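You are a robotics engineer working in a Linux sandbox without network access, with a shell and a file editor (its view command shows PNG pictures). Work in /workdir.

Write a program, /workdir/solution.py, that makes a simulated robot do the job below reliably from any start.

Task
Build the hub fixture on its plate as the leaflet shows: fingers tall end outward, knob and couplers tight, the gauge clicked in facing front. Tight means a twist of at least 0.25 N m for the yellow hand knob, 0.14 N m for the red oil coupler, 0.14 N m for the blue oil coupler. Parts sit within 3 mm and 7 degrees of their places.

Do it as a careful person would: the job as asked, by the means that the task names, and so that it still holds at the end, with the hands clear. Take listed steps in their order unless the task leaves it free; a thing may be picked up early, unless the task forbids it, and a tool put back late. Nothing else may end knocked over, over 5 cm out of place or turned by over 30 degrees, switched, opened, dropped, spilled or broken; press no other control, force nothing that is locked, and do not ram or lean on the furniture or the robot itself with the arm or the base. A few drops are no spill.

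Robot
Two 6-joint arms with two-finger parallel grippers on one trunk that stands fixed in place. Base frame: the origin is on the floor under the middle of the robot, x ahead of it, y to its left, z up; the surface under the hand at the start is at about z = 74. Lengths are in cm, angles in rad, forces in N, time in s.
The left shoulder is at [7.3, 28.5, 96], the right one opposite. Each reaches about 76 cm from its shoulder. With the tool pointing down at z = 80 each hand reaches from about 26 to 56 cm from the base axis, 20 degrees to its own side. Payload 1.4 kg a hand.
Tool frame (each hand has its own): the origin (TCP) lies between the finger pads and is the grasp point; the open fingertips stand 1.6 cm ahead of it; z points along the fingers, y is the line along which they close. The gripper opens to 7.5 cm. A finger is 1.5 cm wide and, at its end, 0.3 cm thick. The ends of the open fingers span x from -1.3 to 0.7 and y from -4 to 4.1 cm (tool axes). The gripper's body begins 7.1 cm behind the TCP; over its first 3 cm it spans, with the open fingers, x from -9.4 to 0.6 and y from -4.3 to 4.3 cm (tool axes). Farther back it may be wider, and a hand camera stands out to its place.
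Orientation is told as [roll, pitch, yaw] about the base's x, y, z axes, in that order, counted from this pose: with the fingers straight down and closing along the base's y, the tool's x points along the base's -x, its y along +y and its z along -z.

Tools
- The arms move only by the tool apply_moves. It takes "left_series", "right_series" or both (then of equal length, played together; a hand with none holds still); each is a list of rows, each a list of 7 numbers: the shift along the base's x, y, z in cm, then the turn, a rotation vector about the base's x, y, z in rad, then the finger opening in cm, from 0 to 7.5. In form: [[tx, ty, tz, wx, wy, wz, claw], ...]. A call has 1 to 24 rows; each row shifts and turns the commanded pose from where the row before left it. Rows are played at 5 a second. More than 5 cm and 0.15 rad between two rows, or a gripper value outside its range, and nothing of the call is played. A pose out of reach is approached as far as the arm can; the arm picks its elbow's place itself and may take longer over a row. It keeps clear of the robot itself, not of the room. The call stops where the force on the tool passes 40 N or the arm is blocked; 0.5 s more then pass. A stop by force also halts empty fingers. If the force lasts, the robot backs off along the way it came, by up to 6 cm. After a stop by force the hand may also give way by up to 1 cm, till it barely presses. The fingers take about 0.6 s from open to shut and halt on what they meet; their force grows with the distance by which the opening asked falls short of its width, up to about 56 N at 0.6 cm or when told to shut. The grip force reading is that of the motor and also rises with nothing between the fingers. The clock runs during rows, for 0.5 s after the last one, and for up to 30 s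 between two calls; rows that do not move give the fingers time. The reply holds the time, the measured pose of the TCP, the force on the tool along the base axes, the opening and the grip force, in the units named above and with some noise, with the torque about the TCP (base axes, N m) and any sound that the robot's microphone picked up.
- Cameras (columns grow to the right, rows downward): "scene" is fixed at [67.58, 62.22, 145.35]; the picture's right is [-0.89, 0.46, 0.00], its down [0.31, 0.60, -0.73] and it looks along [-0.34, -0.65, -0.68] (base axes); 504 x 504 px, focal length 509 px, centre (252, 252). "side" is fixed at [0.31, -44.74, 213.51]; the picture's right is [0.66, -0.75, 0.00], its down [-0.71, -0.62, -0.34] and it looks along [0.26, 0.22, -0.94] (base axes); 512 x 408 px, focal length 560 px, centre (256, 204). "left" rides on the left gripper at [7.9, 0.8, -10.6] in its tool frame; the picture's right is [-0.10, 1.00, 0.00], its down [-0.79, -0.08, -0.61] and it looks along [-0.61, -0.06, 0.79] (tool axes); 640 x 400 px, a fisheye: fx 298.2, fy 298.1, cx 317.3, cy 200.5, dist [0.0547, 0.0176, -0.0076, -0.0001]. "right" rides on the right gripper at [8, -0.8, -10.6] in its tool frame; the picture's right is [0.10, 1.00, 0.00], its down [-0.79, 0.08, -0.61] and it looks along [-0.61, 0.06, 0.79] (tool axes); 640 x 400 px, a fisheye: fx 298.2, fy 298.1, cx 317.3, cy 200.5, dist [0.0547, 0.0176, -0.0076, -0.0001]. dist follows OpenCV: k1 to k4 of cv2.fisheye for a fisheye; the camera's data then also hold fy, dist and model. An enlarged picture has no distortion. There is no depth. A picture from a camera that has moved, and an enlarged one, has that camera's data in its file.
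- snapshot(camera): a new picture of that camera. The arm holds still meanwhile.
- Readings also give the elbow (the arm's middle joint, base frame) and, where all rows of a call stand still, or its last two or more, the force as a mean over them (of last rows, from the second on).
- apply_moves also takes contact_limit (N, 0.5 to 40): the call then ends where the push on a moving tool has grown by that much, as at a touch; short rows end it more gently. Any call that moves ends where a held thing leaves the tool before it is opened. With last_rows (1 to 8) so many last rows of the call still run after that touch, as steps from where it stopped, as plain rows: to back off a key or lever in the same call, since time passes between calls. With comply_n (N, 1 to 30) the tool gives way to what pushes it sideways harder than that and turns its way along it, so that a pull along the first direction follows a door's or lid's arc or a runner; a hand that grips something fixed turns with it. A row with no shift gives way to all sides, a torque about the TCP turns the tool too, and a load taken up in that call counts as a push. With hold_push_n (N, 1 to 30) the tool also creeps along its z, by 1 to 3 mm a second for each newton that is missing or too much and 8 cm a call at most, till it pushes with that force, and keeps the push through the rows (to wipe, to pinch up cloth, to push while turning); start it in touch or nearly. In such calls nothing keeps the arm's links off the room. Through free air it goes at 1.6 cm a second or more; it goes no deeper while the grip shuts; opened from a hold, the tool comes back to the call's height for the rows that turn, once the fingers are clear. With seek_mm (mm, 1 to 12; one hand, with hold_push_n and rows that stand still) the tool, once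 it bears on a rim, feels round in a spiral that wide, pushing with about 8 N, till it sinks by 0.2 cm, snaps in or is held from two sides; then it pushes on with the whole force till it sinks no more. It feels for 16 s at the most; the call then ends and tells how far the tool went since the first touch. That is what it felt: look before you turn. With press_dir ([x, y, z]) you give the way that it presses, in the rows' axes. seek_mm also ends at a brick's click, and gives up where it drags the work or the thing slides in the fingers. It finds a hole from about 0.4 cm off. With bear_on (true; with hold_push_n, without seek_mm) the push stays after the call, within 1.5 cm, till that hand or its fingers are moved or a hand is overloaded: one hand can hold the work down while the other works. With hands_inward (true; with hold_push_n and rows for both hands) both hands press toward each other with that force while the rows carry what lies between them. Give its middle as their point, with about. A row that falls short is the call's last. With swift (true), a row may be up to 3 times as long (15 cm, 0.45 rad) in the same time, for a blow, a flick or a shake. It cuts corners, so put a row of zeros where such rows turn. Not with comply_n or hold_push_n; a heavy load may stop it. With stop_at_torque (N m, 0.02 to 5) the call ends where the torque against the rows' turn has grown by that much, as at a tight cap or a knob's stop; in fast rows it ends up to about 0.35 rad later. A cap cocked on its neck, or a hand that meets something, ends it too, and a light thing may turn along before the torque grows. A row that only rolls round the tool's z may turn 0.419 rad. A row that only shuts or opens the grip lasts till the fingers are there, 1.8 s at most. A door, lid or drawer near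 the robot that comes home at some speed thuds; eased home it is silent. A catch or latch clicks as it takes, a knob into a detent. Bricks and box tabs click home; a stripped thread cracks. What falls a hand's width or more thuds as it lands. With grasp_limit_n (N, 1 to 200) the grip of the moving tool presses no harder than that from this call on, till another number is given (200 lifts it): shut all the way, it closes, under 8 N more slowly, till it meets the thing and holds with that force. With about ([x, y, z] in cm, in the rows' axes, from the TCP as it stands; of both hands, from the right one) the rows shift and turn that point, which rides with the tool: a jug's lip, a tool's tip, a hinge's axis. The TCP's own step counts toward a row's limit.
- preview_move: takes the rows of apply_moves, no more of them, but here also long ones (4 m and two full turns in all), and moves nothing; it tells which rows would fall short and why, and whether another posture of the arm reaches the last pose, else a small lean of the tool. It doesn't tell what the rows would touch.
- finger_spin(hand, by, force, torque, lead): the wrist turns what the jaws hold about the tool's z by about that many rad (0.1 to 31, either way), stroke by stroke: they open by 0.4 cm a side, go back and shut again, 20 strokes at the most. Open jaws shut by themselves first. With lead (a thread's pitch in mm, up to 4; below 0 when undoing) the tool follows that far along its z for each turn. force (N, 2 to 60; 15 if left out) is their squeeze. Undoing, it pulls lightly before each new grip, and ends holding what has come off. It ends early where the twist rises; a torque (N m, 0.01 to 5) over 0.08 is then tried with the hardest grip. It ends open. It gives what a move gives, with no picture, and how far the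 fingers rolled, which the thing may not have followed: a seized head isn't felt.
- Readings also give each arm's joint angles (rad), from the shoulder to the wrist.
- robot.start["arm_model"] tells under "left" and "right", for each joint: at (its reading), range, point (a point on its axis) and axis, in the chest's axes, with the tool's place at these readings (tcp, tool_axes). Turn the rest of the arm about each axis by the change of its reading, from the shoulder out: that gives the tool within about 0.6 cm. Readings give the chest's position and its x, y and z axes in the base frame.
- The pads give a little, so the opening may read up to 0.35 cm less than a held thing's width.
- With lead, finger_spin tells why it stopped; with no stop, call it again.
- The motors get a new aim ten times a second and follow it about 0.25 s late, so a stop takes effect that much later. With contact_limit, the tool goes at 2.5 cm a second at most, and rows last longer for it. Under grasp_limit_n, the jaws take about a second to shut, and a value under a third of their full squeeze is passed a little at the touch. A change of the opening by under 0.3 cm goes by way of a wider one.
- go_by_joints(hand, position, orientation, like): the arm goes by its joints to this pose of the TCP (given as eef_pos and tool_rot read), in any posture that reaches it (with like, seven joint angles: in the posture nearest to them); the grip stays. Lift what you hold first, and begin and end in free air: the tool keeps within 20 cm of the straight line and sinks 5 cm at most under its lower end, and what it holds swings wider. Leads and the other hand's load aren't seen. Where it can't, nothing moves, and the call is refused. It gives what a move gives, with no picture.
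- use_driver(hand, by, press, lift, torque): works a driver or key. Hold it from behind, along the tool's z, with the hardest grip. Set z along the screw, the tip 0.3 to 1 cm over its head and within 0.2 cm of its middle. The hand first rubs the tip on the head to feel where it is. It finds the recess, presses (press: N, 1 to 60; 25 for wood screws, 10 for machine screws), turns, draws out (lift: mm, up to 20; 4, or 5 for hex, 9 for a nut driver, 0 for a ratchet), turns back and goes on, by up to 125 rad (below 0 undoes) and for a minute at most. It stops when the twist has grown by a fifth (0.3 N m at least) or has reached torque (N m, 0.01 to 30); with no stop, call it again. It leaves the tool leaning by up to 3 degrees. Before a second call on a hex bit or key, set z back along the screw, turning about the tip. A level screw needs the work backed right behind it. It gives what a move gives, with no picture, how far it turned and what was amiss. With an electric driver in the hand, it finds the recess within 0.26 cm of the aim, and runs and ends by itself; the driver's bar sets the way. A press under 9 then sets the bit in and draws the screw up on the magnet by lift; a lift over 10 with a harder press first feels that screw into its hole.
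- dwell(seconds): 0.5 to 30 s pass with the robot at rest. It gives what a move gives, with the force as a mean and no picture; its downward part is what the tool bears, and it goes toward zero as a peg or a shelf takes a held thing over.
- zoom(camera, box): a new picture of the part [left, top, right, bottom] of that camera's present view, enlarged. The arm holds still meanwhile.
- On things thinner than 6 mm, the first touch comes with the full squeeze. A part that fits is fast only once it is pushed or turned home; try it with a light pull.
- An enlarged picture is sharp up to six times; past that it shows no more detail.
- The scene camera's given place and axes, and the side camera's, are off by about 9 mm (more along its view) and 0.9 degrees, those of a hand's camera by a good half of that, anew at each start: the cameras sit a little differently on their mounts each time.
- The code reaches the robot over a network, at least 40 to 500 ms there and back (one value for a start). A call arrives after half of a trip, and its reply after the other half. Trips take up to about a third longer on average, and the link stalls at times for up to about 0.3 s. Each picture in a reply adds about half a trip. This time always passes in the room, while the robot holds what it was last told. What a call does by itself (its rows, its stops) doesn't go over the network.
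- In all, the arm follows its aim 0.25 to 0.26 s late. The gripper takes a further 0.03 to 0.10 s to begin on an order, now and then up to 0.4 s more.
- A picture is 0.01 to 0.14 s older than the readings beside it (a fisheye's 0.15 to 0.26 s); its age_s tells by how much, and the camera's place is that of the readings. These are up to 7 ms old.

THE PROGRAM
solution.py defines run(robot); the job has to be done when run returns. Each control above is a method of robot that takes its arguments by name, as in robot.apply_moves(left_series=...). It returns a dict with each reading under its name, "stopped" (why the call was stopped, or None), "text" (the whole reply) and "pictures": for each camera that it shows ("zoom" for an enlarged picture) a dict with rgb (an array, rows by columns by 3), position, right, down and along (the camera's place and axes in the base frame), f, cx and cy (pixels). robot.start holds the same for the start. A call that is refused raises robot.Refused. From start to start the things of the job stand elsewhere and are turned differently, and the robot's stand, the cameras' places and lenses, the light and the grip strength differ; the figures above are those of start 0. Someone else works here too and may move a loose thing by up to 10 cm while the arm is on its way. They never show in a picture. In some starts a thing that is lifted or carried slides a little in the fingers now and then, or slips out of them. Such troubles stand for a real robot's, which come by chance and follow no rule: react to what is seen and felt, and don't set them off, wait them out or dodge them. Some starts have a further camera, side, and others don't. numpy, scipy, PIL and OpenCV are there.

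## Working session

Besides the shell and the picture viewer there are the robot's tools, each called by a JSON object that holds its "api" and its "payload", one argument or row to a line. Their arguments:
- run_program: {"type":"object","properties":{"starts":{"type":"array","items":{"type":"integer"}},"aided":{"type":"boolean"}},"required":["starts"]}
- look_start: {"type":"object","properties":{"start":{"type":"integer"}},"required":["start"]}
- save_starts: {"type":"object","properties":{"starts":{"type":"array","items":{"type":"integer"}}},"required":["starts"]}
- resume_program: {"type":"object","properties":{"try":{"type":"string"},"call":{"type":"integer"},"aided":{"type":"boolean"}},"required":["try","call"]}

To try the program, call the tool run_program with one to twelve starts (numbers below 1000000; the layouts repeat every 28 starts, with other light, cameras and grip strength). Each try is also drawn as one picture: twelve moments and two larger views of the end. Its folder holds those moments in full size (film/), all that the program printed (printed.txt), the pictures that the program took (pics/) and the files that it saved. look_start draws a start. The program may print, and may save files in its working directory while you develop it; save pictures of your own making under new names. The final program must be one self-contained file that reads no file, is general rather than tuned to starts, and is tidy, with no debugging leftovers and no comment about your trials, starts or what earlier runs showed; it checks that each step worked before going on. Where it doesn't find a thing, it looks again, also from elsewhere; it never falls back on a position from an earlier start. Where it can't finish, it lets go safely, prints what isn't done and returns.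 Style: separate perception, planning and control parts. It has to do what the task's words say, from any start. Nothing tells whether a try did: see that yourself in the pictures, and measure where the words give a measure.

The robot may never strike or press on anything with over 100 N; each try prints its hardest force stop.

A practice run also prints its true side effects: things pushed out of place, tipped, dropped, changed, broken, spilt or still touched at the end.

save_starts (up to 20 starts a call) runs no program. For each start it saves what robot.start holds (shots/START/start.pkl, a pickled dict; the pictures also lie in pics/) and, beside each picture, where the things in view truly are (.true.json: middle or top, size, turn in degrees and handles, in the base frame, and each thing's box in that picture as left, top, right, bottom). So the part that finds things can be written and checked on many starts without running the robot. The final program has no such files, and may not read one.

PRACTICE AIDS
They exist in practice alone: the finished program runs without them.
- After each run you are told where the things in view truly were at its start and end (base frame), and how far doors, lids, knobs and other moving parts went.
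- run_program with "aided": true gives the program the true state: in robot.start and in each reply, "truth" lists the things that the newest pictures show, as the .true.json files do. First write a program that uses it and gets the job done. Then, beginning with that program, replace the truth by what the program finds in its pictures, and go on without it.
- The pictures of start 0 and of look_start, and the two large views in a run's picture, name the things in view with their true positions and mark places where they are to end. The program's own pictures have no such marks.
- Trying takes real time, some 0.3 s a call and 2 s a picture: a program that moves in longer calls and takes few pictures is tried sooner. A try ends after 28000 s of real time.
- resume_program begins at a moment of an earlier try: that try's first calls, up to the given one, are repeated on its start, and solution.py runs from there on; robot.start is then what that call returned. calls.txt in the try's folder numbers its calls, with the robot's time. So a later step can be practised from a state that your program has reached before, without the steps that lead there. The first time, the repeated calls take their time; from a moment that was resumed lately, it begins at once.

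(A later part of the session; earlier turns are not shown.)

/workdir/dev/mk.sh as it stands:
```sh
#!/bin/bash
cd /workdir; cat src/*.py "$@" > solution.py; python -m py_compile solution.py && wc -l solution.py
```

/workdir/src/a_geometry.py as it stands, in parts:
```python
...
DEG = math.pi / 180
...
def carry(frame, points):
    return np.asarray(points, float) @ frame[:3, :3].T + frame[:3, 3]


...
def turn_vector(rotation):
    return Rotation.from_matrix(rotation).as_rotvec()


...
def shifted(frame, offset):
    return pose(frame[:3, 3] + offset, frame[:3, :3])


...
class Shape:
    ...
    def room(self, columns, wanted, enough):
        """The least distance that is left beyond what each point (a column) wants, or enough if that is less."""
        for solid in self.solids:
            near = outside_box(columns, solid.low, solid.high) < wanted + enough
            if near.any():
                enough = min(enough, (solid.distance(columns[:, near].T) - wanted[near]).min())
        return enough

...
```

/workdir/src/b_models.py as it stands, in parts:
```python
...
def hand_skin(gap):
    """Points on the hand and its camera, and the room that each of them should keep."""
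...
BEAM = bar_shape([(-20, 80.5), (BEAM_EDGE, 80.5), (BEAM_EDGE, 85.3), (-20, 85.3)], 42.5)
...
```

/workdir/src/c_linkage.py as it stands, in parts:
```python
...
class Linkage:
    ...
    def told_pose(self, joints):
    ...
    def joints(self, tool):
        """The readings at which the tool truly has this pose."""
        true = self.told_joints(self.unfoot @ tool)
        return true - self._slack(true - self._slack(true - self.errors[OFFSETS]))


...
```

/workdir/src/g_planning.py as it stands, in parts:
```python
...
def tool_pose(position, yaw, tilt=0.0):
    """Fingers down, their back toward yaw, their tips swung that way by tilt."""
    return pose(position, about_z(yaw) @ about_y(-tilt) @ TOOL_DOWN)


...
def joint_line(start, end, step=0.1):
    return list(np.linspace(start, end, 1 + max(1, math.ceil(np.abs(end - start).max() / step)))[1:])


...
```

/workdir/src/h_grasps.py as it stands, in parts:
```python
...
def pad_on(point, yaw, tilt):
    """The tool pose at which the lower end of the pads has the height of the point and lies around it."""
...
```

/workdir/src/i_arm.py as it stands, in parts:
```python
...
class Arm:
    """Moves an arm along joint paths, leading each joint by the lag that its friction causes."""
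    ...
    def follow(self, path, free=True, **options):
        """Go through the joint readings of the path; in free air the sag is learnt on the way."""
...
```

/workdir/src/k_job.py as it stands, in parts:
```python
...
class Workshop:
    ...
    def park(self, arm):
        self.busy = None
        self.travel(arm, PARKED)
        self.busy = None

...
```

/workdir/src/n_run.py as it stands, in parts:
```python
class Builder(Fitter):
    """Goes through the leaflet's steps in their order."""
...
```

```bash
cd /workdir; cat dev/L.sh dev/lib.py dev/at.py dev/sum.py; python dev/sum.py 041 | cut -c1-200 | head -150
```

```text
L () 
{ 
    awk -v a=$2 -v b=$3 '{c=substr($1,2)+0} c>=a && c<=b' runs/${R:-041}_start$1/log.txt | grep -v checkpoint | cut -c1-${4:-160} | sed 's/  */ /g; s/the commanded.*//';
    echo ---
}
import glob,os,sys,pickle,json,time
exec(''.join(open(f).read() for f in sorted(glob.glob('/workdir/src/*.py'))+['/workdir/dev/hooks.py']))
def load_pic(path):
    p=json.load(open(path+'.json'));p['rgb']=cv2.imread(path+'.png')[...,::-1];return p
def overlay(view,items,scale=1,others=(),img=None):
    im=cv2.resize(view.rgb[...,::-1],None,fx=scale,fy=scale,interpolation=cv2.INTER_CUBIC) if img is None else img
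    for k,(shape,frame) in enumerate(items):
        _,px,_,_=seen_edges(view,shape,inverse(view.frame)@frame,others)
        for p in (px+0.5)*scale-0.5: cv2.circle(im,(int(round(p[0]*16)),int(round(p[1]*16))),12,[(0,255,0),(0,0,255),(255,0,255),(0,255,255)][k%4],-1,cv2.LINE_AA,4)
    return im
def tile(ims,out,cols=3,size=None):
    if size: ims=[cv2.resize(a,None,fx=size/max(a.shape[:2]),fy=size/max(a.shape[:2]),interpolation=cv2.INTER_AREA) for a in ims]
    h=max(a.shape[0] for a in ims);w=max(a.shape[1] for a in ims)
    ims=[cv2.copyMakeBorder(a,0,h-a.shape[0],0,w-a.shape[1],0) for a in ims]
    while len(ims)%cols: ims.append(np.zeros_like(ims[0]))
    cv2.imwrite(out,np.vstack([np.hstack(ims[k:k+cols]) for k in range(0,len(ims),cols)]))
def label(im,t): cv2.putText(im,str(t),(4,16),0,0.5,(0,255,255),1);return im
def load_log(path):
    d=pickle.load(open(path,'rb'));Ls={}
    for k,x in d['links'].items(): L=Linkage.__new__(Linkage);L.__dict__.update(x);Ls[k]=L
    V=[]
    for t,x in d['views']:
        x.pop('tone',None);v=View.__new__(View);v.__dict__.update(x);v.linkage=Ls[v.side];v.locate();v.tag=t;v.forget();V.append(v)
    d['V']=V;d['L']=Ls;return d
def last_state(run):
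    return restore(max(glob.glob(f'/workdir/runs/{run}/state_*.pkl'),key=lambda p:int(p.split('_')[-1][:-4])))
def pic_view(run,num,w,side=None):
    f=glob.glob(f'/workdir/runs/{run}/pics/{num:03d}_*.png')[0][:-4];p=load_pic(f);v=View(p)
    arms=[a for a in w.arms if side in (None,a.side)]
    if f.split('_')[-1] in ('left','right'): arms=[a for a in w.arms if a.side==f.split('_')[-1]]
    a=max(arms,key=lambda a:-np.abs(a.linkage.told_pose(a.linkage.told_joints(v.given@inverse(a.linkage.told_mount)))@a.linkage.told_mount-v.given).max()+0.01*joint_margin(a.linkage.told_joints(v.given@inverse(a.linkage.told_mount))))
    v.linkage=a.linkage;v.joints=a.linkage.told_joints(v.given@inverse(a.linkage.told_mount));v.table_hues=table_hues(v,a.table_hues);v.locate();return v

def raw_view(run,num,b=None):
    d=pickle.load(open(glob.glob(f'/workdir/runs/{run}*')[0]+f'/n/{num:03d}.pkl','rb'));v=View.__new__(View);v.__dict__.update(d);v.rgb=cv2.imdecode(d['jpg'],1);v.forget()
    b=b or state_before(run,d['call']);v.linkage=b.arms[0 if d['side']>0 else 1].linkage;v.linkage.adopt(d['errors']);v.locate();v.b=b;return v
def state_before(run,call):
    fs=sorted(glob.glob(glob.glob(f'/workdir/runs/{run}*')[0]+'/state_*.pkl'),key=lambda p:int(p.split('_')[-1][:-4]))
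    return restore(([f for f in fs if int(f.split('_')[-1][:-4])<call] or fs[:1])[-1])
def note_at(run,call,tag):
    d=glob.glob(f'/workdir/runs/{run}*')[0]
    for f in sorted(glob.glob(d+f'/n/*_{tag}.jpg')):
        n=int(f.split('/')[-1][:3])
        if pickle.load(open(d+f'/n/{n:03d}.pkl','rb'))['call']==call: return n
# at.py cols size run:call[:tag] ... : tile the annotated pictures taken at these calls
import sys,glob,cv2,pickle,numpy as np
cols,size=int(sys.argv[1]),int(sys.argv[2]);ims=[];run=None
for a in sys.argv[3:]:
    p=a.split(':')
    if p[0]:
        run=glob.glob('/workdir/runs/'+p[0].replace('/','_start')+'*')[0]
        idx=[(pickle.load(open(f[:f.rindex('/')+4]+'.pkl','rb'))['call'],f) for f in sorted(glob.glob(run+'/n/*.jpg'))]
    for c in p[1].split(','):
        lo,hi=(c.split('-')*2)[:2]
        ims+=[cv2.imread(f) for k,f in idx if int(lo)<=k<=int(hi) and (len(p)<3 or p[2] in f.split('/')[-1])]
ims=[cv2.resize(a,None,fx=size/max(a.shape[:2]),fy=size/max(a.shape[:2]),interpolation=cv2.INTER_AREA) for a in ims[:30]]
h=max(a.shape[0] for a in ims);w=max(a.shape[1] for a in ims);ims=[cv2.copyMakeBorder(a,0,h-a.shape[0],0,w-a.shape[1],0) for a in ims]
while len(ims)%cols: ims.append(np.zeros_like(ims[0]))
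cv2.imwrite('/workdir/w/a.png',np.vstack([np.hstack(ims[k:k+cols]) for k in range(0,len(ims),cols)]))
# sum.py prefix: short digest of the logs of the runs with that prefix
import sys,glob,re,os
for run in sorted(glob.glob('/workdir/runs/'+sys.argv[1]+'*')):
    if not os.path.exists(run+'/log.txt'): continue
    L=open(run+'/log.txt').read().split('\n');out=[];seen=[]
    for l in L:
        c=l.split(']')[0][1:];r=l[len(c)+3:]
        if r.startswith('== plan'):
            m=re.match(r'== plan (\D+) ([\d.]+) (\w)\w+ .* tilt ([\d.]+) ([\d.]+) up (\S+) roll (\S+) (direct|relay).*\] (\S+)',r)
            out.append(f" |{c} {m[1][:3]}{m[3].upper()}{float(m[4]):.0f}{'X' if float(m[5])>2 else 'h'*round(float(m[5])/.35)}{'^' if float(m[6])>.1 else ''}{'~%.0f'%float(m[7]) if float(m[7])>1 else ''}{'_' if float(m[9])>30 else ''}{'>' if m[8]=='relay' else ''}:")
        elif r.startswith('  dab'): out.append('d')
        elif r.startswith('  stir'): out.append('s')
        elif r.startswith('catch'): out.append('c')
        elif r.startswith('tighten'): out.append('T')
        elif r.startswith('seated'): out.append('v')
        elif r.startswith('!!'):
            t=re.sub(r'the |finger |stopped in row|\(.*?\)|;.*','',r[3:])[:28]
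            if out and out[-1].endswith(t+'>'): out[-1]=out[-1].replace(' <',' <+',1)
            else: out.append(f' <{c} {t}>')
        elif r.startswith('  heard'): out.append(f' ({r[9:30]})')
        elif r.startswith('missing') and '[]' not in r and r not in seen: seen.append(r);out.append(f' <{c} {r}>')
    print(os.path.basename(run),re.sub(r'(ds){2,}',lambda m:f'ds*{len(m[0])//2}',''.join(out)))
041_start33  |83 dowR24:dsv |100 dowL16:ds*2dv |122 bodL32: <131  9 : held thing left tool> |137 bodL32:ddv |156 finR0>: |171 finL35h:dvvv |192 finR35h:dv |211 finR0>: |226 finL35h:dsv |244 finR0>: |2
041_start49  |79 dowL38^:ds*10v |125 dowR55>: <128 dowel is not where it was> |132 dowR55>: <135 dowel is not where it was> |139 dowR55>: <145 fingers do not get round dow> |146 dowR55>: <148 dowel is
041_start50  |80 dowR0:dv |98 dowR16:dv |114 bodR0:ddv |132 finR0:dv |148 finR0:dv |164 finR0:dsv |181 finR0:dv |197 finR8:dv |214 finR0h:dv |232 finR24>: |248 finR24:dv |265 finR24>: |279 finR24:dv |
041_start57  |80 dowR0:dv |96 dowR8:dv |112 bodR24:ddv |130 finR0:dv |146 finR0:dv |162 finR0:dv |178 finR0:dv |194 finR16:dv |211 finR0:dv |229 finR46>: |232 finR34>: |247 finR24:dsdv |265 finR29>: |
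041_start60  |80 dowR29:dsv |97 dowL0:dsv |115 bodL29:ds*2v |135 finR0>: <144  15 : held thing left tool> |152 finR16>: |166 finL32h:dvv |185 finR38>: |200 finL25^~6:dsv |219 finR8>: |234 finL32h:dvvv
041_start62  |83 dowR16: |85 dowR0:dv <101 no way is found to bring a d> |105 dowR38: <109 fingers do not get round dow> |110 dowR28: <114 fingers do not get round dow> |115 dowR28: <119 fingers do no
041_start63  |76 dowR29:dv |92 dowL32:dsv |110 bodL24:ds*2v |130 finR24:dvv |151 finR24:ds*4dvv |181 finR24: <183 is not where it was> |187 finR24:dvv |206 finR24:dvv |225 finR10:dv |241 finR8:dsv |26
041_start65  |78 dowR24:dv |96 dowR38:ds*2v |115 bodL35>: |130 bodR35:ds*5dv |162 finR32h:dsdv |182 finR32h:ds*2vv |205 finR30^~6:ds*4dv |235 finR20^~12:ds*4v |259 finR35>: |273 finR20:dsdv |292 finR5
041_start69  |82 dowR42: <84 dowel is not where it was> |89 dowR42: <92 dowel is not where it was> |97 dowR42: <104 fingers do not get round dow> |105 dowR42:ds*4v |128 dowL16:dv |145 bodL35: <147 bod
041_start72  |81 dowR0:dv |97 dowR29:dv |114 bodR35:ddv |132 finR8:dv |148 finR8:dsv |166 finR0:dv |183 finR0:dv |199 finR24:dv |217 finR29>: |231 finR10:dv |249 finR35>: |266 finR24:dv |285 finR8h>: 
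041_start75  |76 dowR35:dsv |93 dowL32:dv |110 bodL42:ds*2v |130 finR40hh^~12:dsv |151 finR40hh^~15:dv |170 finR38h^~15:ds*2v |191 finR50>: |206 finL29^~9:ds*5v |241 finR0>: |257 finR28^~3:dv |273 fin
041_start81  |81 dowR24:dv |97 dowR24:dv |113 bodL35: <121 body is not between pads> |122 bodL38: <125 body is not where it was> |129 bodL38:ddsv |148 finR32h:dv |165 finR32h:dv |182 finR25^~6:dsdv |2
```

```bash
cd /workdir; python dev/sum.py 041 | cut -c1-1700
```

```text
041_start33  |83 dowR24:dsv |100 dowL16:ds*2dv |122 bodL32: <131  9 : held thing left tool> |137 bodL32:ddv |156 finR0>: |171 finL35h:dvvv |192 finR35h:dv |211 finR0>: |226 finL35h:dsv |244 finR0>: |259 finL20:ds*4dd <295 does not go in> |306 finL20h:ddd <337 does not go in> |348 finL20:ds*4dv |378 finR0>: |393 finR32:dsv |412 finR8>: |427 finL24:dsdv |449 finR24>: |465 finR24:ds*12 <510 does not go in> |521 finR16h:ds*2v |540 finR24h>: <544 fingers do not get round fin> |545 finR16hh>: <551 fingers do not get round fin> |552 finR35X>: |566 finR24:ds*12 <614 does not go in> |625 finR24h:dv |641 pinL38: |644 pinL38:ds*8v |683 pinR50>: |702 pinL24:dv |720 sprL32:dv |736 colL32:ddv |756 conL32^:dv |773 knoL32:dscdcTv |899 redR0:dscTv |951 bluR16:dcTv |1001 gauR29:ds*2 (snap)v
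041_start49  |79 dowL38^:ds*10v |125 dowR55>: <128 dowel is not where it was> |132 dowR55>: <135 dowel is not where it was> |139 dowR55>: <145 fingers do not get round dow> |146 dowR55>: <148 dowel is not where it was> |152 dowR55>: <156 fingers do not get round dow> |157 dowR55>: <159 dowel is not where it was> |169 dowR55>: <171 dowel is not where it was> |175 dowR55>: |191 dowL24:dv |208 bodL35:ds*3v |230 finL35hh:dvv |248 finR32>: |265 finL31^~12:ds*4v |292 finR16>: |307 finL35h:dv |324 finR24>: |340 finL12^~6:dsv |361 finR8>: |377 finL31^~12:dsv |398 finR0>: |414 finL24:dv |432 finR32>: |450 finR35: |453 finR35h:ds*2v |472 finR42hh: |475 finR32>: |491 finL24:dv |510 pinL42:ds*5v |540 pinL24:dv <++556 no way is found to bring a s>
041_start50  |80 dowR0:dv |98 dowR16:dv |114 bodR0:ddv |132 finR0:dv |148 finR0:dv |164 finR0:dsv |181 finR0:dv |197 finR8:dv |214 finR0h:dv |232 finR24>: |248 finR24:dv |265 finR24>: |279 finR24:dv |297 pinR16:dv |313 pinR8: <316 right arm does not get where> |317 pinR0hh: <321 fingers do not get round pin> |322 pinR8: <325 right arm does not get where> |326 pinR0hh:dv |343 sprR0:dv |359 colR0:ddsdv |379 conR16^:dv |396 knoL0>: |411 knoR0:dcTv |500 redR0:dcTv |549 bluR0:dcTv |601 gauR0:d (snap)v
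041_start57  |80 dowR0:dv |96 dowR8:dv |112 bodR24:ddv |130 finR0:dv |146 finR0:dv |162 finR0:dv |178 finR0:dv |194 finR16:dv |211 finR0:dv |229 finR46>: |232 finR34>: |247 finR24:dsdv |265 finR29>: |267 finR32h>: |269 finR29h>: <273 fingers do not get round fin> |274 finR24hh>: <280 fingers do not get round fin> |281 finR8X>: |296 finR24: |298 finR16h:dv |314 pinR16:dv |330 pinR16:dv |346 sprR8:dv |363 colR24:ddv |381 conR0^:dv |398 knoL0>: |413 knoR0:dcTv |501 redR0:dcTv |551 bluR0:dcTv |601 gauR0:d (snap)v
041_start60  |80 dowR29:dsv |97 dowL0:dsv |115 bodL29:ds*2v |135 finR0>: <144  15 : held thing left tool> |152 finR16>: |166 finL32h:dvv |185 finR38>: |200 finL25^~6:dsv |219 finR8>: |234 finL32h:dvvv |257 finR42>: |275 finL10:dv |295 finR0>: |310 finR28:dv |326 finR46>: |341 finL24:ds*2v |363 finR38>: |378 finR24:dv |396 finR2hh~112_>: |410 finR49hh~7_>: |424 finR29:dsv |444 pinL32:ds*2v |464 pinL16:dv |480 sprL29:dsdv |498 colL29:ddv |516 conL29^:dsv |533 knoL29:dcTv |653 redR8:dcTv |704 bluR16:dscTv |755 gauR32:d (snap)v
041_start62  |83 dowR16: |85 dowR0:dv <101 no way is found to bring a d> |105 dowR38: <109 fingers do not get round dow> |110 dowR28: <114 fingers do not get round dow> |115 dowR28: <119 fingers do not get round dow> |120 dowR34: <124 fingers do not get round dow> |125 dowR28: <129 fingers do not get round dow> |130 dowR34: <134 fingers do not get round dow> |135 dowR28: <139 fingers do not get round dow> |140 dowR28hhh: <144 fingers do not get round dow> |145 dowR34: <149 fingers do not get round dow> |150 dowR28: <154 fingers do not get round dow> |155 dowR38hhh: <159 fingers do not get round dow> |160 dowR28hhh: <164 fingers do not get round dow> |165 dowR34: <169 fingers do not get round dow> |170 dowR28: <174 fingers do not get round dow> |175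 dowR38hhh: <179 fingers do not get round dow> |180 dowR34: <184 fingers do not get round dow> |185 dowR28: <189 fingers do not get round dow> |190 dowR28hhh: <194 fingers do not get round dow> |195 dowR38hhh: <199 fingers do not get round dow>
041_start63  |76 dowR29:dv |92 dowL32:dsv |110 bodL24:ds*2v |130 finR24:dvv |151 finR24:ds*4dvv |181 finR24: <183 is not where it was> |187 finR24:dvv |206 finR24:dvv |225 finR10:dv |241 finR8:dsv |260 finR24>: |277 finR24:dv |295 finR24>: |310 finL24:ds*2dv |332 pinL29:dsv |349 pinL16:dv |365 sprR10:dsv |384 colL24:ddv |403 conL24^:dv |419 knoL24:dcTv |505 redR0:dcTv |555 bluR0:dscTv |605 gauR16:d (snap)v
041_start65  |78 dowR24:dv |96 dowR38:ds*2v |115 bodL35>: |130 bodR35:ds*5dv |162 finR32h:dsdv |182 finR32h:ds*2vv |205 finR30^~6:ds*4dv |235 finR20^~12:ds*4v |259 finR35>: |273 finR20:dsdv |292 finR50>: |307 finL35:ds*2v |330 finR32h>: |346 finR24:dv |364 finR32h>: |378 finR24:ds*12 <424 does not go in> |436 finR16h:dsdv |454 pinL55hh: <460 fingers do not get round pin> |461 pinL50^:ds*12 <507 pin does not go in> |518 pinL55hh:dsv |535 pinR24:dsv |553 sprR29:dsv |571 colL24>: |586 colR29:ddsv |607 conR29^:dsv |625 knoL0>: |640 knoR29:dscdscTv |767 redR8:dcTv |818 bluR29:dcTv |867 gauR32:dsd (snap)v
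041_start69  |82 dowR42: <84 dowel is not where it was> |89 dowR42: <92 dowel is not where it was> |97 dowR42: <104 fingers do not get round dow> |105 dowR42:ds*4v |128 dowL16:dv |145 bodL35: <147 body is not where it was> |151 bodL35:ddv |169 finR16>: |185 finL35h^~3:dsdvv |207 finR0>: |222 finL31^~12:dv |243 finR0>: <250 fingers do not get round fin> |251 finR24>: |265 finL35h^~3:dvv |284 finR16>: |299 finL21^~6:ds*12 <346 does not go in> |359 finL9^~9:ds*12 <406 does not go in> |418 finL9h^~9:dsv |436 finR55: |439 finR16>: |453 finL31^~12:dsv |474 finR42>: |490 finL24:ds*6dv |526 finR29>: |542 finR35: |545 finR35h:dv |562 finR35>: |576 finL24:ds*4v |604 pinL42:ds*5v <++634 no way is found to bring a p>
041_start72  |81 dowR0:dv |97 dowR29:dv |114 bodR35:ddv |132 finR8:dv |148 finR8:dsv |166 finR0:dv |183 finR0:dv |199 finR24:dv |217 finR29>: |231 finR10:dv |249 finR35>: |266 finR24:dv |285 finR8h>: |300 finR24:dv |317 pinR16:dv |334 pinR13hhh~111_>: |349 pinR53~3_>: |363 pinR16:dv |379 sprR16:dv |395 colR0:ddsv |414 conR0^:dv |430 knoR29: |432 knoL27~43_>: |435 knoR29: |438 knoL27~43_>: |441 knoR29: |444 knoL27~43_>: |447 knoR29: |450 knoL27~43_>: |453 knoR29: |456 knoL27~43_>: |459 knoR29: |462 knoL27~43_>: |465 knoR29: |468 knoL27~43_>: |471 knoR29: |474 knoL27~43_>: |477 knoR29: |480 knoL27~43_>:
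041_start75  |76 dowR35:dsv |93 dowL32:dv |110 bodL42:ds*2v |130 finR40hh^~12:dsv |151 finR40hh^~15:dv |170 finR38h^~15:ds*2v |191 finR50>: |206 finL29^~9:ds*5v |241 finR0>: |257 finR28^~3:dv |273 finR42>: |288 finL29:dsdv |307 finR8>: |323 finR24:dsdv |342 finR55>: |358 finR29:ds*6v |392 pinL46: <400 pin cannot be put there as i> |411 pinL46:dv |427 pinL35hh:dsv |444 sprL55: <446 spring is not where it was> |450 sprL55: <455 fingers do not get round spr> |456 sprL55:dv |475 colR35:dsddds*7dds*2v |525 conR35^:dv |541 knoL42:dcTv |761 redR16:dcTv |812 bluR29:dcTv |866 gauR38:d <882  2 : arm was blocked> |893 gauR38:d <908  2 : arm was blocked> |919 gauR38:d <934  3 : arm was blocked> |945 gauR61:d (snap)v
041_start81  |81 dowR24:dv |97 dowR24:dv |113 bodL35: <121 body is not between pads> |122 bodL38: <125 body is not where it was> |129 bodL38:ddsv |148 finR32h:dv |165 finR32h:dv |182 finR25^~6:dsdv |200 finR38>: <208  8 : held thing left tool> |216 finR32>: |231 finL35:ds*2dv |252 finR24h>: |268 finR10:dv |284 finR35>: |300 finL24:dsdv |320 finR35>: |335 finR24:dsdv |354 finR2hh~112_>: |369 finR49hh~7_>: |383 finR24:ds*3v |406 pinR8>: |420 pinL42:ds*3v |443 pinR13hhh~111_>: |458 pinR4~66_>: |472 pinR4~66_>: |486 pinR4~66_>: |500 pinR4~66_>: |514 pinR4~66_>: |528 pinR4~66_>: |542 pinR4~66_>: |557 pinR4~66_>: |571 pinR4~66_>: |587 pinR4~66_>: <593  5 : held thing left tool> |601 pinR53~3_>: |616 pinR16:dv |632 sprR29:dv |648 colL35:ds*4v |673 conR29^:dv |690 knoL35:dscdcTv |825 redR0:dscTv |876 bluR16:dcTv |927 gauR24:ds*2d (snap)v
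```

```bash
cd /workdir; source dev/L.sh; L 65 375 470 170
```

```text
[375] set down [-0.028 0.045 -0.085] [-0.9, -0.1, 3.1]
[378] == plan finger 1.08 right 2.98 tilt 24.00 0 up 0.00 roll 0.00 direct [ 51.735 -34.07 74. ] 0.00
[381] refind finger 0.78862095 [-0.306 0.116 -0.008 0. 0.001 -0.002]
[383] at grasp [-0.027 -0.001 -0.085] [ 0.632 -0.027 -0.135]
[384] gripped finger 1.20 25.50
[386] held 0.79 75 [0.012 0.038 0.058] [-0.016 1.021 0.025] 1.20
[386] new leave 1.18 False
[390] held 0.86 77 [-0.004 -0.034 0.099] [ 0.001 -0.088 -0.336] 1.19
[390] base 0.53 1130 [-0.067 -0.02 -0.127 0.001 -0.002 0.006]
[391] dab 1.00 [0. 0.] [0.332 0.025 0.007] [-0.166 1.294 -0.075] [-2.1, -1.9, 3.0]
[392] stir 1.00 [0. 0.] [ 0.439 -0.158 0.07 ] [-0.114 1.358 -0.384] [1.5, 1.3, 1.6]
[393] dab 1.00 [-0. 0.] [0.107 0.062 0.012] [-0.051 0.964 -0.123] [-0.3, -0.6, 1.3]
[394] stir 1.00 [-0. 0.] [ 0.441 -0.165 0.081] [-0.01 1.369 -0.545] [1.8, 1.6, 3.3]
[395] dab 1.00 [ 0.006 -0.07 ] [ 0.162 -0.031 0.013] [-0.158 1.066 -0.076] [-0.3, -0.5, 2.7]
[396] stir 1.00 [ 0.006 -0.07 ] [ 0.43 -0.155 0.073] [-0.275 1.591 -0.653] [1.3, 2.3, 1.4]
[397] dab 1.00 [0.06 0.079] [0.225 0.02 0.025] [-0.16 1.13 -0.189] [-0.1, -0.6, 4.8]
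[398] stir 1.00 [0.06 0.079] [ 0.373 -0.051 0.066] [-0.228 1.712 -0.677] [2.4, 1.4, 2.9]
[402] held 0.84 77 [ 0.021 -0.024 0.081] [ 0.016 -0.028 -0.094] 1.19
[402] base 0.52 1121 [-0.033 0.005 -0.129 0.001 -0.003 0.005]
[403] dab 1.00 [-0.119 -0.021] [0.192 0.083 0.009] [-0.243 0.578 -0.003] [-1.9, -0.6, 4.1]
[404] stir 1.00 [-0.119 -0.021] [ 0.397 -0.066 0.074] [-0.113 1.278 -0.471] [2.4, 1.6, 0.1]
[405] dab 1.00 [ 0.118 -0.075] [ 0.349 -0.003 0.021] [-0.247 0.692 -0.117] [0.9, -0.2, 3.8]
[406] stir 1.00 [ 0.118 -0.075] [ 0.407 -0.186 0.079] [-0.049 0.988 -0.382] [0.1, 1.1, 0.5]
[407] dab 1.00 [-0.041 0.151] [-0.148 0.223 0.058] [-0.029 0.42 0.188] [0.8, -0.6, 4.8]
[408] stir 1.00 [-0.041 0.151] [0.421 0.185 0.122] [-0.27 1.223 -0.4 ] [0.3, 0.9, 0.5]
[409] dab 1.00 [-0.079 -0.152] [ 0.054 -0.034 0.005] [-0.095 0.816 -0.187] [0.4, -0.6, 2.4]
[410] stir 1.00 [-0.079 -0.152] [ 0.417 -0.182 0.056] [-0.429 1.489 -0.555] [2.4, 1.3, 1.4]
[414] held 0.88 77 [ 0.003 -0.022 0.076] [-0.004 0.176 -0.091] 1.19
[414] base 0.54 1140 [-0.056 0.034 -0.136 0.001 -0.002 0.006]
[416] dab 1.00 [0.174 0.064] [0.328 0.141 0.053] [0.021 0.444 0.27 ] [0.0, -0.4, 5.3]
[417] stir 1.00 [0.174 0.064] [0.442 0.118 0.117] [-0.357 0.726 -0.133] [0.3, 0.4, 1.5]
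[418] dab 1.00 [-0.183 0.075] [0.03 0.202 0.02 ] [-0.236 0.324 0.217] [1.6, 0.6, 4.8]
[419] stir 1.00 [-0.183 0.075] [0.37 0.159 0.129] [-0.538 1.408 -0.286] [0.7, 1.2, 1.2]
[420] dab 1.00 [ 0.089 -0.19 ] [ 0.325 -0.041 0.018] [-0.252 0.774 -0.01 ] [0.2, 0.4, 1.7]
[421] stir 1.00 [ 0.089 -0.19 ] [ 0.42 -0.256 0.067] [-0.373 1.278 -0.188] [2.2, 2.1, 1.4]
[422] dab 1.00 [0.066 0.211] [0.122 0.231 0.045] [-0.144 0.611 0.285] [1.1, -0.6, 5.1]
[423] stir 1.00 [0.066 0.211] [0.414 0.186 0.136] [-0.586 1.285 -0.092] [2.2, 1.9, 2.0]
[424] !! the finger does not go in
[427] held 0.75 77 [ 0.027 -0.015 0.052] [-0.153 0.341 -0.146] 1.19
[431] held 0.81 77 [ 0.037 -0.028 0.051] [-0.217 0.243 0.014] 1.19
[432] set down [0.151 0.097 0.103] [-2.0, 0.6, 5.8]
[436] == plan finger 1.10 right 2.98 tilt 16.00 0.35 up 0.00 roll 0.00 direct [ 40.381 -52.228 74. ] 0.00
[438] refind finger 0.852237 [-0.307 0.197 -0.001 -0.001 0.001 0.001]
[440] at grasp [-0.132 0.076 0.097] [-0.031 -0.02 0.211]
[441] gripped finger 1.16 25.30
[443] held 0.93 70 [ 0.085 -0.02 0.056] [-0.139 -1.431 -0.141] 1.16
[446] held 0.86 72 [-0.007 0.007 0.159] [ 0.052 -0.641 0.166] 1.16
[446] base 0.58 1031 [-0.077 0.027 -0.113 0.001 -0.001 0.004]
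[447] dab 1.00 [0. 0.] [ 0.113 -0.155 -0.065] [0.487 0.216 0.167] [4.3, 1.0, 7.3]
[448] stir 1.00 [0. 0.] [ 0.653 -0.017 0.083] [-0.128 1.467 -0.599] [-0.5, 0.2, -0.5]
[449] dab 1.00 [-0. 0.] [-0.04 -0.034 -0.851] [ 0.545 0.112 -0.132] [0.7, 0.2, 0.7]
[450] after [-0.057 0.241 0.013 0.003 -0.001 -0.003] [-2.7, -0.1, 5.7]
[454] base 0.55 1002 [ 0.062 -0.217 -0.039 0.002 -0.002 0.001]
[454] seated finger 0.90 114 [ 0.011 0.014 -0.011 -0.003 0.006 -0.005]
[454] == plan pin 4.43 left 3.19 tilt 55.00 0.60 up 0.00 roll 0.00 direct [ 36.694 -21.428 73.999] 0.02
[457] refind pin 0.8454546 [ 0.193 -0.191 0.035 0.001 0.001 0. ]
[459] at grasp [ 0.267 -0.05 0.007] [ 0.4 0.077 -0.253]
[460] at grasp [-0.707 0.051 -0.158] [-0.878 -0.597 -0.094]
[460] !! the fingers do not get round the pin
[461] == plan pin 5.02 left 3.19 tilt 50.00 0 up 0.40 roll 0.00 direct [ 36.886 -21.62 74.034] 0.11
[463] refind pin 0.8272727 [ 0.251 0.252 0.004 0.001 -0. 0. ]
[465] at grasp [0.107 0.069 0.007] [-0.111 0.064 0.093]
[466] gripped pin 1.31 28.70
[468] held 0.67 101 [-0.005 -0.034 0.199] [ 0.029 0.276 -0.097] 1.31
[468] new leave 4.18 True
---
```

```bash
cd /workdir; source dev/L.sh; L 62 100 146 200; L 50 312 330 200; ls runs | tail -30; cat runs/041_start62/calls.txt | sed -n 100,112p | cut -c1-200; ls dev; cat dev/e$(ls dev | grep -E '^e[0-9]+' | sed 's/e//; s/.py//' | sort -n | tail -1).py
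```

```text
[101] base 1.00 46 [-0.004 0.059 0.066 -0.001 -0.001 0.001]
[101] seated dowel 0.87 94 [ 0.007 0.006 -0.001 -0.007 0.01 0. ]
[101] !! no way is found to bring a dowel to its place
[105] missing []
[105] == plan dowel 4.16 right 3.00 tilt 38.00 0 up 0.00 roll 0.00 direct [16.082 0.037 74. ] 0.09
[107] refind dowel 0.8846025 [ 0.077 -0.122 0.001 -0.001 0.001 0. ]
[108] resume [ 0.037 0.002 0.087 -0.108 -0.022 0.033]
[109] resume [ 0.037 0.046 0.085 -0.149 -0.022 0.034]
[109] at grasp [ 0.646 0.089 -3.949] [-0.281 -0.237 -0.075]
[109] !! the fingers do not get round the dowel
[110] == plan dowel 4.80 right 3.00 tilt 28.00 0 up 0.00 roll 0.00 direct [16.159 -0.085 74.001] 0.18
[112] refind dowel 0.89013493 [ 0.203 -0.009 0.005 -0. 0.001 0. ]
[113] resume [ 0.032 0.007 0.066 -0.08 -0.007 0.033]
[114] resume [ 0.033 0.05 0.07 -0.127 -0.007 0.033]
[114] at grasp [ 0.178 0.168 -3.616] [ 0.389 -0.1 -0.052]
[114] !! the fingers do not get round the dowel
[115] == plan dowel 5.94 right 3.00 tilt 28.00 0 up 0.00 roll 0.00 direct [16.362 -0.094 74.005] 0.21
[117] refind dowel 0.91543657 [-0.002 -0.016 0.004 0. 0. 0. ]
[118] resume [ 0.028 -0.01 0.081 -0.094 -0.005 0.033]
[119] resume [ 0.028 0.032 0.085 -0.141 -0.005 0.033]
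[119] at grasp [ 0.239 0.197 -3.352] [-0.309 0.581 0.142]
[119] !! the fingers do not get round the dowel
[120] == plan dowel 7.28 right 3.00 tilt 34.00 0 up 0.00 roll 0.00 direct [16.36 -0.11 74.009] 0.24
[122] refind dowel 0.93116266 [-0.053 -0.001 0.002 -0. 0.001 0. ]
[123] resume [ 0.043 0.012 0.076 -0.1 -0.014 0.04 ]
[124] resume [ 0.044 0.055 0.076 -0.143 -0.014 0.04 ]
[124] at grasp [ 0.41 0.009 -4.137] [ 0.337 -0.187 -0.267]
[124] !! the fingers do not get round the dowel
[125] == plan dowel 8.76 right 3.00 tilt 28.00 0 up 0.00 roll 0.00 direct [16.307 -0.111 74.011] 0.31
[127] refind dowel 0.9058773 [ 0.028 0.01 0.004 -0. 0.001 0. ]
[128] resume [ 0.034 0.009 0.058 -0.08 -0.007 0.033]
[129] resume [ 0.035 0.051 0.059 -0.126 -0.006 0.034]
[129] at grasp [ 0.285 -0.132 -3.48 ] [ 0.025 0.253 -0.196]
[129] !! the fingers do not get round the dowel
[130] == plan dowel 10.13 right 3.00 tilt 34.00 0 up 0.00 roll 0.00 direct [16.335 -0.101 74.014] 0.35
[132] refind dowel 0.9302729 [-0.03 0.002 0.002 -0. 0.001 0. ]
[133] resume [ 0.042 0.01 0.088 -0.115 -0.014 0.048]
[134] resume [ 0.042 0.053 0.088 -0.158 -0.015 0.049]
[134] at grasp [ 0.522 0.041 -4.317] [ 0.359 -0.005 0.22 ]
[134] !! the fingers do not get round the dowel
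[135] == plan dowel 11.59 right 3.00 tilt 28.00 0 up 0.00 roll 0.00 direct [16.305 -0.099 74.017] 0.42
[137] refind dowel 0.8950774 [ 0.04 -0.029 0.003 0. 0. 0. ]
[138] resume [ 0.03 -0.001 0.066 -0.079 -0.008 0.029]
[139] resume [ 0.03 0.042 0.067 -0.126 -0.007 0.028]
[139] at grasp [ 0.246 0.026 -3.274] [-0.229 0.262 -0.173]
[139] !! the fingers do not get round the dowel
[140] == plan dowel 12.72 right 3.00 tilt 28.00 1.20 up 0.00 roll 0.00 direct [16.345 -0.127 74.02 ] 0.44
[142] refind dowel 0.8922625 [0.007 0.006 0.003 0. 0. 0. ]
[143] resume [ 0.032 0.015 0.062 -0.078 -0.009 0.031]
[144] resume [ 0.032 0.044 0.066 -0.114 -0.01 0.033]
[144] at grasp [ 0.03 0.149 -3.327] [ 0.48 -0.355 0.065]
[144] !! the fingers do not get round the dowel
[145] == plan dowel 13.90 right 3.00 tilt 34.00 0 up 0.00 roll 0.00 direct [16.352 -0.121 74.023] 0.46
---
[313] base 0.64 921 [ 0.005 -0.06 0.1 0.002 -0.008 0.002]
[313] seated pin 0.86 103 [-0.025 -0.01 -0.075 -0.005 0.006 -0. ]
[313] == plan pin 1.57 right 3.19 tilt 8.00 0 up 0.00 roll 0.00 direct [ 20.096 -21.687 73.999] 0.03
[314] resume [ 0.012 0.091 0.137 -0.223 -0.001 -0.025]
[315] resume [ 0.011 0.091 0.129 -0.21 -0.003 -0.024]
[316] resume [ 0.011 0.092 0.129 -0.21 -0.003 -0.024]
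[316] !! the right arm does not get where it should
[317] == plan pin 1.86 right 3.19 tilt 0.00 0.60 up 0.00 roll 0.00 direct [ 20.096 -21.687 73.999] 0.03
[319] refind pin 0.87354124 [ 0.073 -0.056 -0.001 0.001 0.001 0. ]
[320] resume [-0.001 0.079 0.077 -0.168 0.005 0.009]
[321] resume [-0.001 0.141 0.102 -0.255 0.005 0.009]
[321] at grasp [-0.292 0.114 -4.584] [-0.076 0.701 0.56 ]
[321] !! the fingers do not get round the pin
[322] == plan pin 2.48 right 3.19 tilt 8.00 0 up 0.00 roll 0.00 direct [ 20.169 -21.743 73.998] 0.10
[323] resume [-0.074 -0.041 0.184 -0.247 0.086 0.601]
[324] resume [-0.074 -0.041 0.184 -0.247 0.086 0.602]
[325] resume [-0.074 -0.041 0.184 -0.246 0.086 0.602]
[325] !! the right arm does not get where it should
[326] == plan pin 2.78 right 3.19 tilt 0.00 0.60 up 0.00 roll 0.00 direct [ 20.169 -21.743 73.998] 0.10
[328] other 0.7525771 0.75574005 0.00
[328] refind pin 0.7525771 [ 0.018 -0.1 -0.004 -0. -0. -0. ]
[330] at grasp [ 0.009 -0.116 0.218] [-0.203 0.35 -0.051]
---
033_start0
034_start0
035_start0
036_start0
036_start9
037_start29
037_start32
037_start34
037_start35
037_start37
037_start41
037_start44
037_start47
037_start53
037_start54
038_start13
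039_start26
040_start26
041_start33
041_start49
041_start50
041_start57
041_start60
041_start62
041_start63
041_start65
041_start69
041_start72
041_start75
041_start81
100 150.6 s apply_moves
101 150.7 s zoom
102 176.0 s apply_moves
103 179.2 s apply_moves
104 179.3 s snapshot
105 179.5 s zoom
106 198.5 s apply_moves
107 198.6 s zoom
108 199.8 s apply_moves
109 200.8 s apply_moves
110 203.2 s apply_moves
111 230.1 s apply_moves
112 230.2 s zoom
L.sh
at.py
base.py
e1.py
e10.py
e11.py
e12.py
e2.py
e3.py
e4.py
e5.py
e6.py
e7.py
e8.py
e9.py
ed.py
hooks.py
lib.py
mk.sh
mon.sh
multi.py
show.py
sum.py
def run(robot):
    Spy.robot, robot = robot, Spy()
    b=Builder(robot);right,left=b.arms
    b.park(left);b.set_up(right);b.set_up(left)
    arm=left;L=arm.linkage
    arm.grip(1.5)
    for tilt,spot,yaw in ((58,(65,30),0),(70,(67,30),0),(80,(68,30),0),(-48,(46,24),90),(-58,(46,24),90)):
        R=tool_pose((0,0,0),yaw*DEG,tilt*DEG)
        pts,w=hand_skin(1.5);low=carry(R,pts)[:,2].min();tip=carry(R,PAD)[:,2].min()
        tool=shifted(R,(*spot,74-low))
        try:
            b.travel(arm,L.joints(shifted(tool,6*UP)));arm.descend(shifted(tool,1.0*UP),4)
            for h in np.arange(0.5,-4.1,-0.5):
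                arm.glide(shifted(tool,h*UP),step=0.25,free=False)
                f=arm.reply['left_ft_force']
                log(tilt,'aim',h,'is',(arm.tool-tool)[:3,3],'tilt',turn_vector(arm.tool[:3,:3]@tool[:3,:3].T)/DEG,'tip over table',carry(arm.tool,PAD)[:,2].min()-74,f,arm.reply['left_wrist_torque'])
                if f[2]>14: break
            p=robot.zoom(camera='scene',box=[150,200,450,500])
            arm.rise(6)
        except Trouble as e: log('!!',e)
```

```bash
cd /workdir; cat > dev/e13.py <<'EOF'
def run(robot):
    arm=Arm(robot,'right');L=arm.linkage
    out=[]
    def ask(tool):
        cur=L.told_pose(arm.joints);rows=[]
        for t in (shifted(tool,(14,0,14)),shifted(tool,(8,0,2)),tool):
            rows.append([*(t-cur)[:3,3].tolist(),*turn_vector(t[:3,:3]@cur[:3,:3].T).tolist(),3.0]);cur=t
        try: r=robot.preview_move(right_series=rows)
        except robot.Refused as e: return 'REFUSED '+str(e)
        return r
    for k,(x,y,yaw,tilt) in enumerate([(16.2,0,150,38),(16.2,0,180,28),(16.2,0,120,38),(20,-21.7,0,0),(20,-21.7,90,0),(30,-21.7,0,0)]):
        tool=pad_on((x,y,75.6),yaw*DEG,tilt*DEG)
        r=ask(tool)
        print(x,y,yaw,tilt,np.round(L.joints(tool),2),r if k==0 or isinstance(r,str) else r['text'])
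EOF
dev/mk.sh dev/hooks.py dev/e13.py
```

```text
2462 solution.py
```

{"api": "run_program", "payload": {
  "starts": [62]
}}

```text
start 62: the program ran to its end; ended at 1 s after 6 calls; force stops 0; side effects: none; picture: runs/042_start62/film.png
truly, at the start (base frame, cm): steel dowel middle [47.1, -13.0, 75.4], turned 23.0 degrees; brass stop pin middle [19.2, -20.5, 75.8], turned 76.0 degrees; steel dowel middle [16.8, 0.0, 75.4], turned -94.0 degrees; brass stop pin middle [29.2, -55.9, 75.8], turned 142.0 degrees; grey fixture body middle [42.2, 7.0, 75.6], turned -7.0 degrees; rest finger middle [29.5, -30.9, 75.7], turned 27.0 degrees; rest finger middle [35.5, -38.3, 75.7], turned -28.0 degrees; rest finger middle [26.9, -42.8, 75.7], turned -12.0 degrees; rest finger middle [26.5, -48.4, 75.7], turned -2.0 degrees; rest finger middle [37.0, -33.4, 75.7], turned 7.0 degrees; rest finger middle [48.8, -33.3, 75.7], turned -23.0 degrees; rest finger middle [29.8, -37.8, 75.7], turned -15.0 degrees; rest finger middle [44.2, -51.8, 75.7], turned 35.0 degrees; red spring middle [47.4, -23.4, 75.1], turned 95.0 degrees; slotted collet middle [24.2, 23.6, 75.7], turned 11.0 degrees; black spreader cone middle [23.6, 14.7, 75.2], turned -4.0 degrees
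truly, at the end (base frame, cm): steel dowel middle [47.1, -13.0, 75.4], turned 23.0 degrees; brass stop pin middle [19.2, -20.5, 75.8], turned 76.0 degrees; steel dowel middle [16.8, 0.0, 75.4], turned -94.0 degrees; brass stop pin middle [29.2, -55.9, 75.8], turned 142.0 degrees; grey fixture body middle [42.2, 7.0, 75.6], turned -7.0 degrees; rest finger middle [29.5, -30.9, 75.7], turned 27.0 degrees; rest finger middle [35.5, -38.3, 75.7], turned -28.0 degrees; rest finger middle [26.9, -42.8, 75.7], turned -12.0 degrees; rest finger middle [26.5, -48.4, 75.7], turned -2.0 degrees; rest finger middle [37.0, -33.4, 75.7], turned 7.0 degrees; rest finger middle [48.8, -33.3, 75.7], turned -23.0 degrees; rest finger middle [29.8, -37.8, 75.7], turned -15.0 degrees; rest finger middle [44.2, -51.8, 75.7], turned 35.0 degrees; red spring middle [47.4, -23.4, 75.1], turned 95.0 degrees; slotted collet middle [24.2, 23.6, 75.7], turned 11.0 degrees; black spreader cone middle [23.6, 14.7, 75.2], turned -4.0 degrees
16.2 0 150 38 [ 1.01  0.49  2.16  0.53  0.91 -1.62] {'stopped': None, 'text': 'right hand would fall short: row 1, 2, 3 (row 1: the arm would meet the other arm; short by 9.5 cm and 0.768 rad; no clear posture reaches the last pose from here)', 'right hand would fall short': 'row 1, 2, 3 (row 1: the arm would meet the other arm; short by 9.5 cm and 0.768 rad; no clear posture reaches the last pose from here)', 'pictures': {}}
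16.2 0 180 28 [ 1.12  0.57  1.97  0.83  1.14 -2.08] right hand would fall short: row 1, 2, 3 (row 1: the arm would meet the other arm; short by 13.5 cm and 1.274 rad; no clear posture reaches the last pose from here)
16.2 0 120 38 [ 1.04  0.33  2.46 -0.01  1.   -0.95] right hand would fall short: row 1, 2, 3 (row 1: the arm would meet the other arm; short by 5.0 cm and 0.314 rad; no clear posture reaches the last pose from here)
20 -21.7 0 0 [0.43 0.14 2.63 0.37 1.57 0.43] every row is in reach
20 -21.7 90 0 [ 0.73  0.1   2.68  0.36  1.57 -0.84] right hand would fall short: row 3 (row 3: the arm would meet the robot's body; short by 2.7 cm and 0.0 rad; no clear posture reaches the last pose from here)
30 -21.7 0 0 [0.29 0.41 2.24 0.49 1.57 0.29] every row is in reach
```

```bash
cd /workdir; cat > dev/e13.py <<'EOF'
def run(robot):
    b=Builder(robot);arm,left=b.arms;L=arm.linkage
    b.park(left)
    arm.follow(joint_line(arm.joints,L.joints(tool_pose((38,-20,95),0,0))))
    out=[];rng=np.random.default_rng(0)
    def ask(tools,gap):
        cur=L.told_pose(arm.joints);rows=[]
        for t in tools:
            rows.append([*(t-cur)[:3,3].tolist(),*turn_vector(t[:3,:3]@cur[:3,:3].T).tolist(),gap]);cur=t
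        try: return robot.preview_move(right_series=rows)['text']
        except robot.Refused as e: return 'REFUSED '+str(e)
    while len(out)<700:
        y=rng.uniform(-50,8);yaw=rng.uniform(-180,180)*DEG;tilt=rng.uniform(-38,55)*DEG
        tool=pad_on((rng.uniform(10,20),y,75.6),yaw,tilt)
        d=np.array([1,0,0.]) if rng.random()<0.6 else np.array([0.3,0,0.954])
        far=shifted(tool,18*d)
        js=[L.joints(shifted(tool,s*d)) for s in (0,6,12,18)]
        if min(map(joint_margin,js))<0.02: continue
        pts=carry(tool,hand_skin(3.0)[0])
        if BEAM.room(pts.T.copy(),np.zeros(len(pts)),3)>0.5: continue
        gap=3.0 if rng.random()<0.8 else 7.0
        out.append((tool,d,gap,ask([shifted(far,(5,0,5)),far,tool],gap)))
    pickle.dump(out,open('probe.pkl','wb'))
EOF
dev/mk.sh dev/hooks.py dev/e13.py
```

```text
2471 solution.py
```

{"api": "run_program", "payload": {
  "starts": [62]
}}

```text
start 62: the program ran to its end; ended at 69 s after 702 calls; force stops 0; side effects: none; picture: runs/043_start62/film.png
truly, at the start (base frame, cm): steel dowel middle [47.1, -13.0, 75.4], turned 23.0 degrees; brass stop pin middle [19.2, -20.5, 75.8], turned 76.0 degrees; steel dowel middle [16.8, 0.0, 75.4], turned -94.0 degrees; brass stop pin middle [29.2, -55.9, 75.8], turned 142.0 degrees; grey fixture body middle [42.2, 7.0, 75.6], turned -7.0 degrees; rest finger middle [29.5, -30.9, 75.7], turned 27.0 degrees; rest finger middle [35.5, -38.3, 75.7], turned -28.0 degrees; rest finger middle [26.9, -42.8, 75.7], turned -12.0 degrees; rest finger middle [26.5, -48.4, 75.7], turned -2.0 degrees; rest finger middle [37.0, -33.4, 75.7], turned 7.0 degrees; rest finger middle [48.8, -33.3, 75.7], turned -23.0 degrees; rest finger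 middle [29.8, -37.8, 75.7], turned -15.0 degrees; rest finger middle [44.2, -51.8, 75.7], turned 35.0 degrees; red spring middle [47.4, -23.4, 75.1], turned 95.0 degrees; slotted collet middle [24.2, 23.6, 75.7], turned 11.0 degrees; black spreader cone middle [23.6, 14.7, 75.2], turned -4.0 degrees
truly, at the end (base frame, cm): steel dowel middle [47.1, -13.0, 75.4], turned 23.0 degrees; brass stop pin middle [19.2, -20.5, 75.8], turned 76.0 degrees; steel dowel middle [16.8, 0.0, 75.4], turned -94.0 degrees; brass stop pin middle [29.2, -55.9, 75.8], turned 142.0 degrees; grey fixture body middle [42.2, 7.0, 75.6], turned -7.0 degrees; rest finger middle [29.5, -30.9, 75.7], turned 27.0 degrees; rest finger middle [35.5, -38.3, 75.7], turned -28.0 degrees; rest finger middle [26.9, -42.8, 75.7], turned -12.0 degrees; rest finger middle [26.5, -48.4, 75.7], turned -2.0 degrees; rest finger middle [37.0, -33.4, 75.7], turned 7.0 degrees; rest finger middle [48.8, -33.3, 75.7], turned -23.0 degrees; rest finger middle [29.8, -37.8, 75.7], turned -15.0 degrees; rest finger middle [44.2, -51.8, 75.7], turned 35.0 degrees; red spring middle [47.4, -23.4, 75.1], turned 95.0 degrees; slotted collet middle [24.2, 23.6, 75.7], turned 11.0 degrees; black spreader cone middle [23.6, 14.7, 75.2], turned -4.0 degrees
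```

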